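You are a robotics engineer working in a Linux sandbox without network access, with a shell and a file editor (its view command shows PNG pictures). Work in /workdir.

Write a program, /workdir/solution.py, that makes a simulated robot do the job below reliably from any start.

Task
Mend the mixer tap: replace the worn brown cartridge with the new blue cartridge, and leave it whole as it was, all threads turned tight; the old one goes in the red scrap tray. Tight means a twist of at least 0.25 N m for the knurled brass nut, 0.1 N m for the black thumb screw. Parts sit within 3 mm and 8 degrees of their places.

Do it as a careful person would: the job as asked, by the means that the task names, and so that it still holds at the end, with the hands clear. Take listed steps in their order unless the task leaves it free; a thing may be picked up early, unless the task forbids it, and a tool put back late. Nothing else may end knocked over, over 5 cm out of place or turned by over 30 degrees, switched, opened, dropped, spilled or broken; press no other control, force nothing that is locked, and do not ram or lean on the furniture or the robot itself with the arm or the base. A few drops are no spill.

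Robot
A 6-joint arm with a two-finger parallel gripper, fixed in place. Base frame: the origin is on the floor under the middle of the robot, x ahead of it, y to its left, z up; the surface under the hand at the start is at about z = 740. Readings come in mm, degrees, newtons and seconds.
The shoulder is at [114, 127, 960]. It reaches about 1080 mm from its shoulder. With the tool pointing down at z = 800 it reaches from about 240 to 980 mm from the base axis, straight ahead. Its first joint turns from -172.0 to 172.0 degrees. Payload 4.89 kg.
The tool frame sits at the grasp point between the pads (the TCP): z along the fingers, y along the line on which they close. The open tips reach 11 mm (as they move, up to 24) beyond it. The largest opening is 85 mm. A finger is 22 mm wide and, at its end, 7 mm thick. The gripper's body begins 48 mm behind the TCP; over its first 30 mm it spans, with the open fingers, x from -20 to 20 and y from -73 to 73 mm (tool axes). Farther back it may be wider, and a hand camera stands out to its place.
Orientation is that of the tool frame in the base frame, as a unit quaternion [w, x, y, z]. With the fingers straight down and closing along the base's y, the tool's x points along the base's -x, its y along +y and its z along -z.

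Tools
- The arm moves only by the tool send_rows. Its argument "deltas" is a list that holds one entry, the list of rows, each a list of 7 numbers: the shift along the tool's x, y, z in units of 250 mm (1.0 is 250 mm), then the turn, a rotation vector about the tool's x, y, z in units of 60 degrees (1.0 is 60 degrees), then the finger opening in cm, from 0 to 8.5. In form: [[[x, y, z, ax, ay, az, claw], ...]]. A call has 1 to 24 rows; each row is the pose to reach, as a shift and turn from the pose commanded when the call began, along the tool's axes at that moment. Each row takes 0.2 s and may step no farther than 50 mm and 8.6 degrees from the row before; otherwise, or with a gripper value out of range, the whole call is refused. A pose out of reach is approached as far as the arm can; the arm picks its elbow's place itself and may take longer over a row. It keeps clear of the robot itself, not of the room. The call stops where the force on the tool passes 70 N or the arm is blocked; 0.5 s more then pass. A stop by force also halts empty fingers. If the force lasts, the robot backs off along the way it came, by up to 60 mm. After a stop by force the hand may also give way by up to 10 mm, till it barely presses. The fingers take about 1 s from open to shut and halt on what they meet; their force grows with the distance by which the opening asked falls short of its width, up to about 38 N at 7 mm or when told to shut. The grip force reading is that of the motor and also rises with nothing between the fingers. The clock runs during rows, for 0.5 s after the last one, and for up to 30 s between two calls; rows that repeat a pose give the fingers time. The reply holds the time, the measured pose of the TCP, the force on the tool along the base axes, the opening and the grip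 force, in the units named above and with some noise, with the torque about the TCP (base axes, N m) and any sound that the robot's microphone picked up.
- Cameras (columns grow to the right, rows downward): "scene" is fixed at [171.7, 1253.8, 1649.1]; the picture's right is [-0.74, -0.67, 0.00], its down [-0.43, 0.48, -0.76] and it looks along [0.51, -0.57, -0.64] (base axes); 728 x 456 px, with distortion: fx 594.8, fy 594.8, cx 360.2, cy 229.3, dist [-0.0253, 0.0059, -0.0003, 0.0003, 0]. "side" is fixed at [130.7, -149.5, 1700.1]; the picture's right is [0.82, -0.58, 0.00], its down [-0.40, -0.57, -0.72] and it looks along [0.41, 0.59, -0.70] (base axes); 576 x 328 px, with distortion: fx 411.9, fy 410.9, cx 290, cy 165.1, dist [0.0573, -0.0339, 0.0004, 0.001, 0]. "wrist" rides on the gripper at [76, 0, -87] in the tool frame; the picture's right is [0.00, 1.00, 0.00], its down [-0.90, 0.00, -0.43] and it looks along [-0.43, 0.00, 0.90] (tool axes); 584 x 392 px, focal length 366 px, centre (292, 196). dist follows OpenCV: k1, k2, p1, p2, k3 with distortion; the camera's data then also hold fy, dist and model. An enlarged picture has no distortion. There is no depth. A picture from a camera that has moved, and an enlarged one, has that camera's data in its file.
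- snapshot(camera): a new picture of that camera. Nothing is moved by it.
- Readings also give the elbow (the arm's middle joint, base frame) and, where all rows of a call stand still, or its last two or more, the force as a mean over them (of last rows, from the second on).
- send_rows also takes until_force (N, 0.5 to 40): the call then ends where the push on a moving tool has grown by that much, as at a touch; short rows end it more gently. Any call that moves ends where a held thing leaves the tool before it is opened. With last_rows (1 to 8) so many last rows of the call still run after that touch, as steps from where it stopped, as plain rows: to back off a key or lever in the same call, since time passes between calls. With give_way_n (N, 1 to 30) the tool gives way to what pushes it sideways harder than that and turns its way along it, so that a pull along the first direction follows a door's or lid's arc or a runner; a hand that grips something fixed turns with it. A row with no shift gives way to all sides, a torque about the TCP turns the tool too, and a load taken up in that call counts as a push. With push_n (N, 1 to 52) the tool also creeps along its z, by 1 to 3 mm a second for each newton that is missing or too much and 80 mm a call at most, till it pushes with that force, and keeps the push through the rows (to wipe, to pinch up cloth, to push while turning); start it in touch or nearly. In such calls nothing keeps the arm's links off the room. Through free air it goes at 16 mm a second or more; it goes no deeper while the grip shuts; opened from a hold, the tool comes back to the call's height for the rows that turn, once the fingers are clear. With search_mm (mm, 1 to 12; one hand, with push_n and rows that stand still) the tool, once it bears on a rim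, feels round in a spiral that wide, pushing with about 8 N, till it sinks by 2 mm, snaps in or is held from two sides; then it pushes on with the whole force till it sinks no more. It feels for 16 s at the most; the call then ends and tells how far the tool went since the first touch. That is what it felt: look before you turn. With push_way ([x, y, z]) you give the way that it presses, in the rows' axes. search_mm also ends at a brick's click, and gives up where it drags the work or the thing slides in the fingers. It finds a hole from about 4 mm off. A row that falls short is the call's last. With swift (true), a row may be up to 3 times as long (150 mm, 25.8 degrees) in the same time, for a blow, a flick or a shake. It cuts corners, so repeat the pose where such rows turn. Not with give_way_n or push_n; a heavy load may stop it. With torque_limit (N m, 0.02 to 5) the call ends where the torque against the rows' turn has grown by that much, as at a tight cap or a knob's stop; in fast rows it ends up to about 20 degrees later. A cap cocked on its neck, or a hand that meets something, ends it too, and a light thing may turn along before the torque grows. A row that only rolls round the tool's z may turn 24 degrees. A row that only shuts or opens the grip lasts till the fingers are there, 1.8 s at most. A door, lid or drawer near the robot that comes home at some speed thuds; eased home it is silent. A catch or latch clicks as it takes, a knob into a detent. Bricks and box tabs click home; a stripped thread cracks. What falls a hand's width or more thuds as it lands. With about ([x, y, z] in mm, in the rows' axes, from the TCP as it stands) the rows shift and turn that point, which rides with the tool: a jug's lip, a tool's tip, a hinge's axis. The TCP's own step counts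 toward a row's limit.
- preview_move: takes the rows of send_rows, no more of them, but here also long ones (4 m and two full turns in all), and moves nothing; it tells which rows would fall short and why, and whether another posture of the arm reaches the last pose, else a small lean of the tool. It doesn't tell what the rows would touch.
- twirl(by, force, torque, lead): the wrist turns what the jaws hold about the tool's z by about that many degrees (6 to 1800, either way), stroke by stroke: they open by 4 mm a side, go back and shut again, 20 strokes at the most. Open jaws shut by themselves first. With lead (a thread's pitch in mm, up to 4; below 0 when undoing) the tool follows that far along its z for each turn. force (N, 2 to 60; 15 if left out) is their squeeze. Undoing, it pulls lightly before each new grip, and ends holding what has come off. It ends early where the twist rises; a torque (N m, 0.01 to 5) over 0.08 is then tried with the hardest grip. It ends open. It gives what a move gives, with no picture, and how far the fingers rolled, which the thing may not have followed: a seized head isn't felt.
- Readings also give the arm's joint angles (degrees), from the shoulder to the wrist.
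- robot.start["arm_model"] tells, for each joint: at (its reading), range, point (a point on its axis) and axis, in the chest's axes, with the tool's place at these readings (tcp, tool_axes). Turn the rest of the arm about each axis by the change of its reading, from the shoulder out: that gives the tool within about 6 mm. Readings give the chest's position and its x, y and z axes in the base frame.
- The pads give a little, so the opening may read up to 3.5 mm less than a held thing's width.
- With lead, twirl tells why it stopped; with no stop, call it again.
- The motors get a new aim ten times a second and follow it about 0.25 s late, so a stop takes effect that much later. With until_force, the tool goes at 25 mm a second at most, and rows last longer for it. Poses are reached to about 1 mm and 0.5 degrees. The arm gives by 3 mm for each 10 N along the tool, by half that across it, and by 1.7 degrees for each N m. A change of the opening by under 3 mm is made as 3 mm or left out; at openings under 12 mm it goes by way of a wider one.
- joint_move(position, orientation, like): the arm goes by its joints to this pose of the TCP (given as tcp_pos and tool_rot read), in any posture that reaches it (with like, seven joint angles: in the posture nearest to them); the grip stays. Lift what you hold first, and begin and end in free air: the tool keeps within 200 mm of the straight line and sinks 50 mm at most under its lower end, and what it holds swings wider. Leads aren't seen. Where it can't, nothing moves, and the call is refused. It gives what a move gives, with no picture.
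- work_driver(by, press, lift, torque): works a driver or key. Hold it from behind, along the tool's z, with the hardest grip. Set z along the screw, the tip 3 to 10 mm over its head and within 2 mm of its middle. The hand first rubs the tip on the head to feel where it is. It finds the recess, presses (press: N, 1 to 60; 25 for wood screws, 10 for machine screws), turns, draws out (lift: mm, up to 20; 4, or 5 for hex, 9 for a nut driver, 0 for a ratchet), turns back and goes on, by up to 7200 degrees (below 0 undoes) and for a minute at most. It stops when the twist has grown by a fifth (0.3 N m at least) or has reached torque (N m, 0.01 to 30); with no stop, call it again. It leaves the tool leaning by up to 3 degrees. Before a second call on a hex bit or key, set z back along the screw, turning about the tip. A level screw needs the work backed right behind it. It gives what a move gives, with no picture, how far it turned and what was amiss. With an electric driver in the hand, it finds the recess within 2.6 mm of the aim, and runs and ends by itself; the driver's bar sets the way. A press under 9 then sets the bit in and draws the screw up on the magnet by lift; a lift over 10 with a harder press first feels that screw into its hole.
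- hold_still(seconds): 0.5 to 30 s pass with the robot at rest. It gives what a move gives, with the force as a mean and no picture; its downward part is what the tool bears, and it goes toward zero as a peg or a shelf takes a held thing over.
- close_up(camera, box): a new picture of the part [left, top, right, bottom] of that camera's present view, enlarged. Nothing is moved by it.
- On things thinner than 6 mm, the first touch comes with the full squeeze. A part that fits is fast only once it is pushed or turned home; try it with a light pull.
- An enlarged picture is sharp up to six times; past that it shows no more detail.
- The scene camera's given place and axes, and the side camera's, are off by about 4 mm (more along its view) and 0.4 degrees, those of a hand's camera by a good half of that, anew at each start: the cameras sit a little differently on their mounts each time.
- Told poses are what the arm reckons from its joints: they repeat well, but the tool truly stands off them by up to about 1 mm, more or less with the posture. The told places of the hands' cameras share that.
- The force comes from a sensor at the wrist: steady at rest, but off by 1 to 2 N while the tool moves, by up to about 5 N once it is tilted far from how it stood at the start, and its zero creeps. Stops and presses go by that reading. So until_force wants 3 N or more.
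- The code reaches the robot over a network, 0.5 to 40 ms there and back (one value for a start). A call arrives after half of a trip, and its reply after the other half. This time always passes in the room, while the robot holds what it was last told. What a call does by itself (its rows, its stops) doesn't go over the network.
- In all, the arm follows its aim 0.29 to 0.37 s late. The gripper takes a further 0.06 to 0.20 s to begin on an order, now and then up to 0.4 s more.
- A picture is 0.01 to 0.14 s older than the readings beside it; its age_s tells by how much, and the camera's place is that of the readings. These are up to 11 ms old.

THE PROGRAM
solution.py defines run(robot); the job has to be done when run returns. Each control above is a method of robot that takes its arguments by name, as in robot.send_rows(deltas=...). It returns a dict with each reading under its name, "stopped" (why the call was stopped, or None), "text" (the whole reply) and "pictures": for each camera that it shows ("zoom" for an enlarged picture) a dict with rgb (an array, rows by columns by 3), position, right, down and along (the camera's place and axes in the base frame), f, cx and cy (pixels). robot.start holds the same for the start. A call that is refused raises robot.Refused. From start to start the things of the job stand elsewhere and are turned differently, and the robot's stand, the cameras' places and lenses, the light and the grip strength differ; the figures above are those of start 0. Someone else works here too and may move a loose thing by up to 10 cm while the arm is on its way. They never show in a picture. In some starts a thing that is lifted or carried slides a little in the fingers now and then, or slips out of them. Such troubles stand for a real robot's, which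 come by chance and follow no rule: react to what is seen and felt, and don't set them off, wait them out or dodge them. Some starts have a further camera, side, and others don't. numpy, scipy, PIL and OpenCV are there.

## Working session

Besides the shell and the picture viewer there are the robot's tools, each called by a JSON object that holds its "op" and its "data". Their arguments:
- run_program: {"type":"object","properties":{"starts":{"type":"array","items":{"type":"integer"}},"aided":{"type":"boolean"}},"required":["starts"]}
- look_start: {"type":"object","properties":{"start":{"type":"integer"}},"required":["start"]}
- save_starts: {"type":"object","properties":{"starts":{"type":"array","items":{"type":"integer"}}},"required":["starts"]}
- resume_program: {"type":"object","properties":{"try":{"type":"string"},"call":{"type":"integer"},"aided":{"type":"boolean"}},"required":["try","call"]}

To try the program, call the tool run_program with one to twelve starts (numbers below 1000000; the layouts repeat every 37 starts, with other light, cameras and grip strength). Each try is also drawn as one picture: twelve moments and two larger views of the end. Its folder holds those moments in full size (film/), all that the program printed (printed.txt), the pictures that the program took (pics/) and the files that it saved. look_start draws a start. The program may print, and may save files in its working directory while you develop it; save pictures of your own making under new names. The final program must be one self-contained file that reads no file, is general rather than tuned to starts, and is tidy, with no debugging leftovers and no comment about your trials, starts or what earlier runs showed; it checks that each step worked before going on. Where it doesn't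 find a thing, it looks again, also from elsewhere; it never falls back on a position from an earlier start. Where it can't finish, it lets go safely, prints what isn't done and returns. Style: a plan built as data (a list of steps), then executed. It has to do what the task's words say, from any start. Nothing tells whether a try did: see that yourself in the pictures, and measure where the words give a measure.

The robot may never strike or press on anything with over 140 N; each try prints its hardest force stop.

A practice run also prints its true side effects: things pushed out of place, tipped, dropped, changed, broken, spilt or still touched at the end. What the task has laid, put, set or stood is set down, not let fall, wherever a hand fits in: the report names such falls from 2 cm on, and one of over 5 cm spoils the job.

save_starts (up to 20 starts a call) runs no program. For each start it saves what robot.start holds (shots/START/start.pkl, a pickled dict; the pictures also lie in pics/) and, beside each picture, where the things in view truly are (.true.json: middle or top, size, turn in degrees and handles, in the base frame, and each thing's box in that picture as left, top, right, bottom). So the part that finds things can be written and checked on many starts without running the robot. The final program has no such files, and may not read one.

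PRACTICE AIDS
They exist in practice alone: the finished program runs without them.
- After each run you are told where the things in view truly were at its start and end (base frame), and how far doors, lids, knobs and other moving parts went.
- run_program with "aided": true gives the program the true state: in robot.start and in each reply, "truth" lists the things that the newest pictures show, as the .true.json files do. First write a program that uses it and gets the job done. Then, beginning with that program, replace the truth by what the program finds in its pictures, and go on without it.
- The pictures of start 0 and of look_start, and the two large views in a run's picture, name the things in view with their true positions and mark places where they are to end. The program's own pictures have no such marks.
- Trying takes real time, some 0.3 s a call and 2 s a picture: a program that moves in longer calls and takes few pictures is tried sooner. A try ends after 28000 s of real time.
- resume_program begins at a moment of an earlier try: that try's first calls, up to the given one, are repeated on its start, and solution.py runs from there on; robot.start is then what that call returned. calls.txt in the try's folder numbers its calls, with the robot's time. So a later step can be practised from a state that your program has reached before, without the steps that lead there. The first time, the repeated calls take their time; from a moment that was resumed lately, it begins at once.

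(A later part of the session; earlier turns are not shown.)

View /workdir/v/a.png

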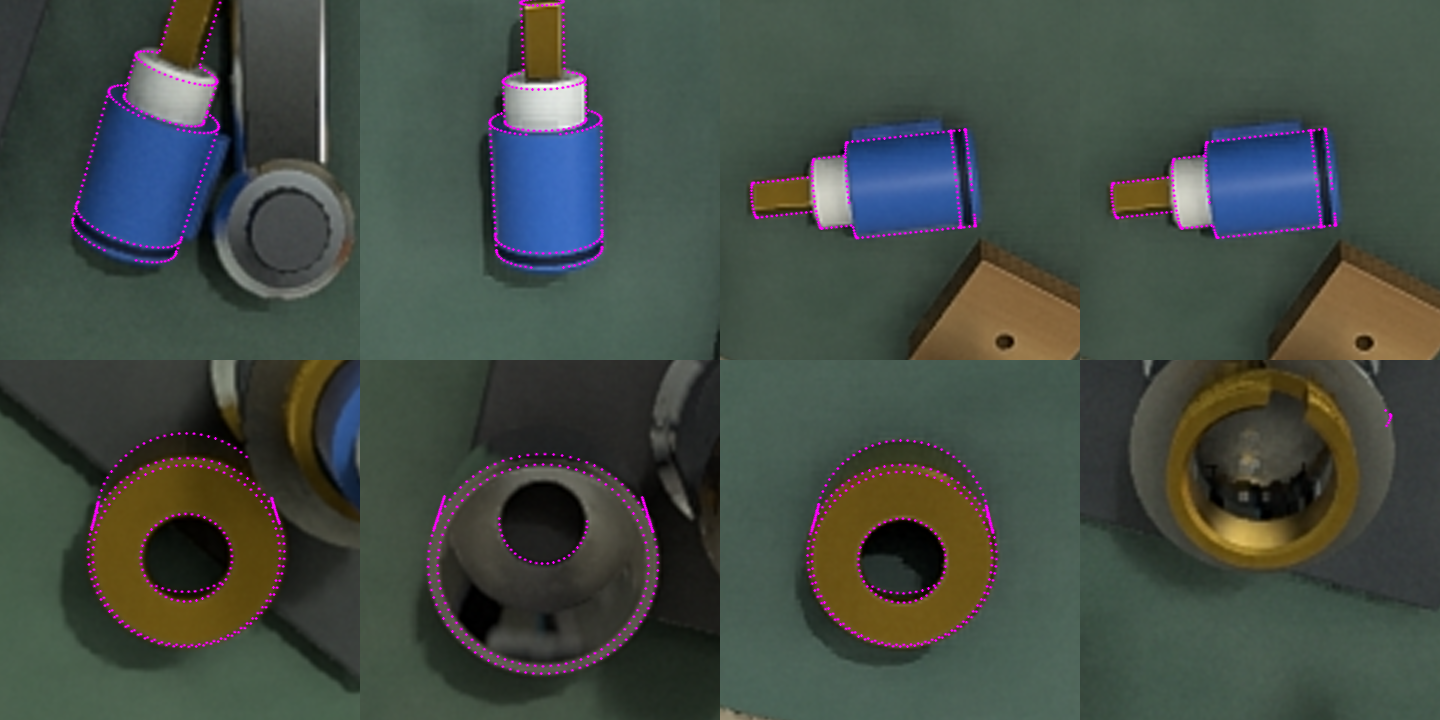

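```bash
cd /workdir && wc -l src/*.py && cat src/p1.py src/p2.py
```

```text
  266 src/p1.py
  277 src/p2.py
  142 src/p3.py
  379 src/p4.py
  519 src/p5.py
 1583 total
"""Mend the mixer tap: take it apart, swap the cartridge and build it up again.

Poses are 4 x 4 matrices in the base frame; lengths are in mm, angles in degrees.
A part's own frame lies in the middle of its foot, with z up and x towards the
spout, the lug or the lever's tail.
"""
from dataclasses import dataclass, field
from functools import partial
from itertools import islice

import cv2
import numpy as np
from scipy.ndimage import map_coordinates
from scipy.optimize import least_squares
from scipy.spatial.transform import Rotation


class Trouble(Exception):
    """A step did not work."""


# ---------------------------------------------------------------- geometry

def shift(x=0.0, y=0.0, z=0.0):
    pose = np.eye(4)
    pose[:3, 3] = x, y, z
    return pose


def turn(x=0.0, y=0.0, z=0.0):
    pose = np.eye(4)
    pose[:3, :3] = Rotation.from_rotvec([x, y, z], degrees=True).as_matrix()
    return pose


def standing(xy, z, heading=0.0):
    return shift(xy[0], xy[1], z) @ turn(z=heading)


def pointing_down(xy, z, heading):
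    """The tool's pose with the fingers down and the camera out towards heading."""
    return standing(xy, z, heading) @ turn(x=180)


def at_height(pose, z):
    return shift(z=z - pose[2, 3]) @ pose


def turned_in_place(pose, rotation):
    return shift(*pose[:3, 3]) @ rotation @ shift(*-pose[:3, 3]) @ pose


def turnings(pose, angles):
    return [turned_in_place(pose, turn(z=angle)) for angle in angles]


def rolled_towards(pose, direction):
    """The pose, turned about its z so that its x points as nearly this way as it can."""
    x, y, _ = direction @ pose[:3, :3]
    return pose @ turn(z=np.degrees(np.arctan2(y, x)))


def inverse(pose):
    return np.linalg.inv(pose)


def apply(pose, points):
    return np.asarray(points, float) @ pose[:3, :3].T + pose[:3, 3]


def rotation_of(pose):
    return Rotation.from_matrix(pose[:3, :3]).as_rotvec(degrees=True)


def heading_of(pose):
    return np.degrees(np.arctan2(pose[1, 0], pose[0, 0]))


def tilt_of(pose):
    """The angle between the pose's z and straight up."""
    return np.degrees(np.arccos(np.clip(pose[2, 2], -1.0, 1.0)))


def angle_between(pose, other):
    return norm(rotation_of(inverse(pose) @ other))


def xy_of(pose):
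    return pose[:2, 3].copy()


def towards(heading):
    return np.array([np.cos(np.radians(heading)), np.sin(np.radians(heading))])


def wrap(angle, period=360.0):
    return (angle + period / 2) % period - period / 2


def norm(vector):
    return np.linalg.norm(vector, axis=-1)


# --------------------------------------------------------------------- arm

OPEN = 85.0
WRIST_LIMIT = 170.0
GIVE = 0.3  # mm that the arm yields along the tool for each newton


def finger_reach(gap):
    """How far the swinging fingertips stand beyond the TCP at this opening."""
    return np.sqrt(57.5 ** 2 - (gap / 2 - 5.7) ** 2) - 33.0


class Arm:
    """Moves the tool; aim is where the tool stands when nothing pushes on it."""

    def __init__(self, robot):
        self.robot = robot
        self.read(robot.start)
        self.aim = self.pose.copy()
        self.opening = min(OPEN, self.gap)
        self.zero = 0.0
        model = robot.start["arm_model"]
        points = np.array(model["point"]) + robot.start["chest position"]
        side = np.array(model["axis"][1])
        links = np.diff(points[[1, 3, 4]], axis=0)
        self.shoulder = np.array([*points[0, :2], points[1, 2]])
        self.length = norm(links - np.outer(links @ side, side)).sum()
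        self.sideways = (points[6] - points[0]) @ side
        self.wrist_link = abs((points[6] - points[5]) @ model["axis"][5])
        self.hand_length = abs((self.pose[:3, 3] - points[5]) @ self.pose[:3, 2])

    def read(self, reply):
        w, x, y, z = reply["tool_rot"]
        self.pose = shift(*reply["tcp_pos"])
        self.pose[:3, :3] = Rotation.from_quat([x, y, z, w]).as_matrix()
        self.force = np.array(reply.get("mean force", reply["force"]))
        self.twist = reply["wrist_torque"][2]
        self.gap = reply["finger_gap"]
        self.wrist = reply["joint angles"][-1]
        self.stopped = reply["stopped"]
        return reply

    def wrist_joints(self, pose):
        """Where the three joints of the wrist lie at this pose of the tool, from the hand back."""
        centre = pose[:3, 3] - self.hand_length * pose[:3, 2]
        x, y, _ = centre - self.shoulder
        swing = np.arctan2(y, x) - np.arcsin(min(1.0, self.sideways / np.hypot(x, y)))
        side = np.array([-np.sin(swing), np.cos(swing), 0.0])
        link = np.cross(pose[:3, 2], side)
        return np.cumsum([centre, -self.wrist_link * link / norm(link), -self.sideways * side], 0)

    def posture(self, pose):
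        """The reach to spare at this pose of the tool, and the last joint's angle there."""
        last, middle, first = self.wrist_joints(pose)
        x, y, _ = (last - middle) @ pose[:3, :3]
        return self.length - norm(first - self.shoulder), np.degrees(np.arctan2(y, -x))

    def can_reach(self, pose):
        spare, wrist = self.posture(pose)
        return spare > 2.0 and abs(wrist) <= WRIST_LIMIT

    def eased(self, pose):
        """The pose, leaning outwards by the few degrees that it may take to bring it in reach."""
        x, y = xy_of(pose) - self.shoulder[:2]
        for lean in np.arange(0, 25, 0.5) / np.hypot(x, y):
            leaning = turned_in_place(pose, turn(lean * y, -lean * x))
            if self.posture(leaning)[0] > 2.0:
                return leaning
        return pose

    def with_wrist(self, pose, angle):
        """The same pose, rolled so that the last joint stands at this angle."""
        return pose @ turn(z=angle - self.posture(pose)[1])

    def send(self, steps, **options):
        """Runs rows, each given as a shift and a turn along the tool's axes."""
        rows = [[*map(float, np.divide(step, [250] * 3 + [60] * 3)), self.opening / 10] for step in steps]
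        reply = self.read(self.robot.send_rows(deltas=[rows], **options))
        self.aim = self.aim @ shift(*steps[-1][:3]) @ turn(*steps[-1][3:])
        if "out of reach" in reply["text"] and norm(self.aim[:3, 3] - self.pose[:3, 3]) > 3:
            self.aim = self.pose.copy()
            raise Trouble("the arm doesn't reach so far")
        if self.stopped:
            if angle_between(self.aim, self.pose) > 1.0:
                self.aim = self.pose.copy()
            self.aim[:3, 3] = self.pose[:3, 3]
            if not options:
                raise Trouble(f"the arm was {self.stopped}")

    def line(self, target, step=45.0, rest=0, **options):
        """Goes straight to target, by at most step mm a row; tells whether it got there."""
        while True:
            way = inverse(self.aim) @ target
            way = np.concatenate([way[:3, 3], rotation_of(way)])
            count = int(max(1, np.ceil(norm(way[:3]) / step), np.ceil(norm(way[3:]) / 8.0)))
            steps = [way * min(1.0, k / count) for k in range(1, count + rest + 1)]
            self.send(steps[:24], **options)
            if self.stopped or count <= 24:
                return not self.stopped

    def roll(self, angle, sink=0.0, step=24.0, **options):
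        """Rolls the tool, clockwise seen from above, while it goes sink mm ahead."""
        count = int(max(1, np.ceil(abs(angle) / step)))
        self.send([np.array([0, 0, sink, 0, 0, angle]) * k / count for k in range(1, count + 1)], **options)
        return not self.stopped

    def go(self, target, opening=None, **options):
        """Goes to target the way round that keeps the last joint within its range."""
        if opening is not None:
            self.opening = float(min(OPEN, opening))
        left = self.posture(target)[1] - self.wrist
        if abs(left) > 50:
            self.roll(left - np.sign(left) * 20)
        self.line(target, **options)

    def trim(self, target, point=(0, 0, 0), within=0.5):
        """Corrects the tool's place in free air, till this point of the tool is on target."""
        for _ in range(4):
            miss = apply(target, point) - apply(self.pose, point)
            twist = angle_between(self.pose, target)
            if norm(miss[:2]) < within and abs(miss[2]) < 2 * within and twist < 0.8:
                break
            if twist >= 0.8:
                self.aim = self.pose.copy()
                self.line(target)
            else:
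                self.line(shift(*miss) @ self.aim)
        self.aim[:3, 3] = self.pose[:3, 3]

    def rise(self, height, **options):
        return self.line(shift(z=height) @ self.aim, **options)

    def feel_down(self, z, step=1.5, force=4.0):
        """Lowers the tool to the height z at most; tells whether it touched on the way."""
        return not self.line(at_height(self.aim, z), step=step, until_force=force)

    def feel_round(self, push):
        """Presses down and feels round till the held thing sinks into its place."""
        self.send([np.zeros(6)] * 3, push_n=push, search_mm=2, push_way=(-self.aim[2, :3]).tolist())
        self.aim[:3, 3] = self.pose[:3, 3]

    def grip(self, opening):
        self.opening = float(min(OPEN, opening))
        self.send([np.zeros(6)])

    def rest(self):
        self.send([np.zeros(6)] * 2)

    def tare(self):
        self.rest()
        self.zero = self.force[2]

    def load(self, push, most):
        """Goes up or down, by most mm at the most, till the tool pushes so hard; tells whether it does."""
        gone = 0.0
        for _ in range(6):
            lack = push - (self.force[2] - self.zero)
            step = np.clip(gone + 1.3 * GIVE * lack, -most, most) - gone
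            if abs(lack) < max(1.5, 0.12 * abs(push)) or abs(step) < 0.1:
                break
            self.rise(-step, step=2.5, rest=2)
            gone += step
        return abs(push - (self.force[2] - self.zero)) < max(1.5, 0.4 * abs(push))


# ------------------------------------------------------------------ shapes

class Shape:
    """A thing as the camera sees it: points along its edges, and the solids that hide them."""

    def __init__(self, edges=(), solids=()):
        self.edges = np.reshape(edges, (-1, 2, 3))  # pairs of points, a short way apart
        self.solids = list(solids)                  # pose, round or not, low and high bounds

    def __add__(self, other):
        return Shape(np.concatenate([self.edges, other.edges]), self.solids + other.solids)

    def at(self, pose):
        return Shape(apply(pose, self.edges), [(pose @ own, *rest) for own, *rest in self.solids])

    def bulk(self):
        return Shape(solids=self.solids)

    def holds(self, points, margin=0.0):
        """Which of these points lie in the solids, grown by margin."""
        inside = np.zeros(points.shape[:-1], bool)
        for pose, is_round, low, high in self.solids:
            local = apply(inverse(pose), points)
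            if is_round:
                local = np.stack([norm(local[..., :2]), local[..., 2]], -1)
            inside |= np.all((local > low - margin) & (local < high + margin), -1)
        return inside

    def flanks(self, eye):
        """The lines by which the tall round solids stand out, seen from this place."""
        lines = Shape()
        for pose, is_round, low, high in self.solids:
            x, y, _ = apply(inverse(pose), eye)
            if is_round and high[1] - low[1] > 8 and np.hypot(x, y) > 2 * high[0]:
                for aside in np.arccos(high[0] / np.hypot(x, y)) * np.array([-1, 1]):
                    foot = high[0] * towards(np.degrees(np.arctan2(y, x) + aside))
                    lines += path((*foot, low[1]), (*foot, high[1]), spacing=1.5).at(pose)
        return lines

    def seen_from(self, eye, others):
        """The edges that nothing hides from this place."""
        edges = (self + self.flanks(eye)).edges
        way = eye - edges[:, 0]
        steps = np.cumsum(np.minimum(0.8 + 0.4 * np.arange(64), 4.2))
        rays = edges[:, :1] + steps[:, None] * (way / norm(way)[:, None])[:, None]
        hidden = (self + others).holds(rays, -0.1) & (steps < norm(way)[:, None] - 30)
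        return edges[~hidden.any(1)]


def path(*corners, spacing=2.0):
    """Straight edges from corner to corner."""
    edges = []
    for start, end in zip(np.array(corners[:-1], float), np.array(corners[1:], float)):
        count = int(np.ceil(norm(end - start) / spacing))
        for k in range(count):
            point = start + (end - start) * (k + 1) / (count + 1)
            edges.append([point, point + 0.2 * (end - start) / norm(end - start)])
    return Shape(edges)


def frame(x0, x1, half, z, spacing=2.0):
    return path((x0, half, z), (x1, half, z), (x1, -half, z), (x0, -half, z), (x0, half, z), spacing=spacing)


def ring(radius, z, gap=0.0):
    """A round edge about the z axis, broken by gap degrees on either side of x."""
    angles = np.linspace(gap, 360 - gap, int(16 + 3 * radius), endpoint=False)[:, None] + [0, 0.5]
    return Shape(np.stack([*(radius * towards(angles)), np.full_like(angles, z)], -1))


def drum(radius, z0, z1, bore=-9.0):
    return Shape(solids=[(np.eye(4), True, np.array([bore, z0]), np.array([radius, z1]))])


def block(x0, x1, half, z0, z1):
    return Shape(solids=[(np.eye(4), False, np.array([x0, -half, z0]), np.array([x1, half, z1]))])


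def fingers(gap):
    """The room that the fingers take, in the tool's frame."""
    tip = finger_reach(gap)
    pad = block(-11.5, 11.5, 4.5, tip - 40, tip + 0.5).at(shift(y=gap / 2 + 4))
    link = block(-14, 14, 8, tip - 45, tip - 16).at(shift(y=gap / 2 + 10))
    knuckle = block(-20, 20, 16, -60, tip - 34).at(shift(y=gap / 2 + 16))
    finger = pad + link + knuckle
    return finger + finger.at(turn(z=180))


def hand_points(gap):
    """Points over the gripper and its camera, in the tool's frame."""
    tip = finger_reach(gap)
    levels = [(11, gap / 2 + 7, tip), (11, gap / 2 + 9, tip - 9), (14, gap / 2 + 18, tip - 18),
              (20, gap / 2 + 31, tip - 36), (20, gap / 2 + 31, -48), (40, max(45, gap / 2 + 31), -78)]
    slices = [grid((0, 0), (x, y), 7.0, z) for x, y, z in levels] + [grid((76, 0), 22, 8.0, -76)]
    return np.concatenate([points.reshape(-1, 3) for points in slices])


# ---------------------------------------------------------------- pictures

class View:
    """A picture with the pose of its camera; others is the hand in it."""

    def __init__(self, picture, others=Shape()):
        self.data = picture
        self.others = others
        self.told = shift(*picture["position"])
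        self.told[:3, :3] = Rotation.from_matrix(
            np.transpose([picture["right"], picture["down"], picture["along"]])).as_matrix()
        self.camera = self.told
        self.rgb = cv2.GaussianBlur(np.asarray(picture["rgb"], np.float32), (0, 0), 0.8)
        self.size = np.array(self.rgb.shape[1::-1])

    def project(self, points, camera=None):
        """The columns and rows at which these points are seen."""
        local = apply(inverse(self.camera if camera is None else camera), points)
        depth = np.maximum(local[..., 2], 1.0)
        x, y = local[..., 0] / depth, local[..., 1] / depth
        if "dist" in self.data:
            k1, k2, p1, p2, k3 = self.data["dist"]
            r2 = np.minimum(x * x + y * y, 2.0)
            grow = 1 + r2 * (k1 + r2 * (k2 + r2 * k3))
            x, y = (x * grow + 2 * p1 * x * y + p2 * (r2 + 2 * x * x),
                    y * grow + 2 * p2 * x * y + p1 * (r2 + 2 * y * y))
        f = self.data["f"]
        return np.stack([self.data["cx"] + f * x, self.data["cy"] + self.data.get("fy", f) * y], -1) - 0.5

    def scale(self, points):
        """Pixels to the mm at these points."""
        return self.data["f"] / np.maximum((points - self.camera[:3, 3]) @ self.camera[:3, 2], 1.0)

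    def shows(self, pixels, margin=2.0):
        return np.all((pixels > margin) & (pixels < self.size - 1 - margin), -1)

    def colours(self, points):
        """The colours at a grid of points; black where the picture doesn't show them."""
        pixels = self.project(points)
        return sample(self.rgb, pixels) * self.shows(pixels)[..., None]

    def outline(self, shape, pose):
        """The shape's edges in sight: their points in its own frame, their pixels and normals."""
        edges = shape.at(pose).seen_from(self.camera[:3, 3], self.others)
        pixels = self.project(edges)
        along = pixels[:, 1] - pixels[:, 0]
        normals = along[:, ::-1] * [1, -1] / (norm(along)[:, None] + 1e-9)
        return apply(inverse(pose), edges[:, 0]), pixels[:, 0], normals

    def grain(self, blur):
        """The clearness and doubled angle of the edge at each pixel, as a cosine and a sine."""
        roots = cv2.GaussianBlur(np.sqrt(self.rgb + 4), (0, 0), 0.4 * blur)
        dy, dx = (slope * max(blur, 2.0) for slope in np.gradient(roots, axis=(0, 1)))
        xx, yy, xy = (cv2.GaussianBlur(product.sum(-1), (0, 0), 0.5 * blur) for product in (dx * dx, dy * dy, dx * dy))
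        return np.stack([xx - yy, 2 * xy], -1) / (xx + yy + 0.1)[..., None]

    def edges_near(self, pixels, normals, window):
        """How far along each normal the best edge lies, within window pixels; and which have one."""
        steps = np.linspace(-1, 1, 25) * (window[:, None] + 1.5)
        pitch = steps[:, 1] - steps[:, 0]
        points = pixels[:, None] + steps[..., None] * normals[:, None]
        aside = normals[:, None, ::-1] * [1, -1]
        slope = sum(sample(self.rgb, points + 0.7 * normals[:, None] + k * aside)
                    - sample(self.rgb, points - 0.7 * normals[:, None] + k * aside) for k in (-2, 0, 2))
        left, middle, right = (norm(slope)[:, k:k + 23] / 3 for k in range(3))
        peaks = (middle >= left) & (middle > right) & (middle > 3.0)
        worth = peaks * np.sqrt(middle) * np.exp(-(steps[:, 1:-1] / window[:, None]) ** 2)
        best = np.arange(len(pixels)), worth.argmax(1)
        fine = 0.5 * (left - right)[best] / np.minimum((left - 2 * middle + right)[best], -1e-6)
        return steps[:, 1:-1][best] + np.clip(fine, -1, 1) * pitch, peaks.any(1)


def sample(image, pixels):
    return cv2.remap(image, pixels.astype(np.float32), None, cv2.INTER_LINEAR)


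def grid(centre, half, cell, z=0.0):
    """Points in a level rectangle; the first index runs along x."""
    xs, ys = (np.linspace(c - h, c + h, round(2 * h / cell) + 1) for c, h in zip(centre, np.broadcast_to(half, 2)))
    x, y = np.meshgrid(xs, ys, indexing="ij")
    return np.stack([x, y, np.full_like(x, z)], -1)


def tint(colours):
    """Green and blue against red, on a log scale: the same in light and shade."""
    logs = np.log(colours + 4.0)
    return logs[..., 1:] - logs[..., :1]


def nudge(values):
    return shift(*values[:3]) @ turn(*values[3:])


def scan(shape, poses, views, offsets, cell, count=1):
    """Slides the shape from each pose by the offsets; gives the places that the pictures bear out best."""
    offsets = offsets.reshape(-1, 1, 3)
    scores = np.zeros((len(poses), len(offsets)))
    for view in views:
        grain = view.grain(max(1.0, cell * view.scale(poses[0][:3, 3])))
        for pose, score in zip(poses, scores):
            points, _, normals = view.outline(shape, pose)
            skip = 1 + len(points) * scores.size * len(views) // 20000000
            (x, y), points = normals[::skip].T, apply(pose, points[::skip])
            for first in range(0, len(offsets) if len(points) else 0, 4000):
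                seen = sample(grain, view.project(points + offsets[first:first + 4000]))
                agreement = seen[..., 0] * (x * x - y * y) + seen[..., 1] * (2 * x * y)
                score[first:first + 4000] += skip * (agreement - 0.3).sum(1)
    found, best = [], scores.max(0)
    while len(found) < count and np.isfinite(best).any():
        place = best.argmax()
        found.append(shift(*offsets[place, 0]) @ poses[scores[:, place].argmax()])
        best[norm(offsets[:, 0] - offsets[place]) < 4 * cell] = -np.inf
    return found


def fit(shape, pose, views, freedom, mount=(0,) * 6, windows=(1.5, 0.8, 0.5)):
    """Lays the shape's edges on those in the pictures.

    freedom and mount tell how far the pose and the camera may be off, as three shifts and three turns.
    Gives the pose, the camera's correction and the share of the edges that were found in their places.
    """
    spread = np.array([*freedom, *mount], float)
    free = spread > 0

    def unpack(values):
        every = np.zeros(12)
        every[free] = values * spread[free]
        return pose @ nudge(every[:6]), nudge(every[6:])

    def misses(values):
        placed, error = unpack(values)
        return np.concatenate([((view.project(apply(placed, points), camera @ error) - pixels) * normals).sum(1)
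                               for view, camera, points, pixels, normals in matches])

    def costs(values):
        return np.concatenate([np.arcsinh(misses(values)), 2 * values])

    cameras = [view.camera for view in views]
    values = np.zeros(free.sum())
    for window in windows:
        placed, error = unpack(values)
        matches, expected = [], 0
        for view, camera in zip(views, cameras):
            view.camera = camera @ error
            points, pixels, normals = view.outline(shape, placed)
            points, pixels, normals = (each[view.shows(pixels, 6)] for each in (points, pixels, normals))
            if len(points):
                scale = view.scale(apply(placed, points))
                offsets, found = view.edges_near(pixels, normals, np.maximum(window * scale, 1.5))
                pixels, weights = pixels + offsets[:, None] * normals, normals / np.hypot(0.4, 0.12 * scale)[:, None]
                matches.append((view, camera, points[found], pixels[found], weights[found]))
                expected += len(points)
            view.camera = camera
        if expected < 20:
            return pose, np.eye(4), 0.0
        values = least_squares(costs, values, max_nfev=12).x
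    return *unpack(values), (np.abs(misses(values)) < 2).sum() / expected


def find_board(views):
    """The pose of the green work board, with x away from the robot, or None."""
    cell = 5.0
    points = grid((600, 0), (600, 1100), cell, BOARD_Z)
    green = np.zeros(points.shape[:2], np.float32)
    for view in views:
        colours = view.colours(points)
        hue = tint(colours) - np.median(tint(view.rgb), (0, 1))
        seen = colours.sum(-1) > 30
        green += seen * np.where((hue[..., 0] > 0.17) & (hue[..., 1] < hue[..., 0] + 0.1), 1.0, -0.2)
    best, board = 0.25, None
    for heading in np.arange(-90, 90, 3.0):
        inside = np.abs(apply(turn(z=-heading), grid((0, 0), 340, cell))[..., :2]) < BOARD_HALF
        mask = inside.all(-1).astype(np.float32)
        cover = cv2.filter2D(green, -1, mask / mask.sum(), borderType=cv2.BORDER_CONSTANT)
        if cover.max() > best:
            best = cover.max()
            board = standing(points.reshape(-1, 3)[cover.argmax()], BOARD_Z, heading)
    return board
```

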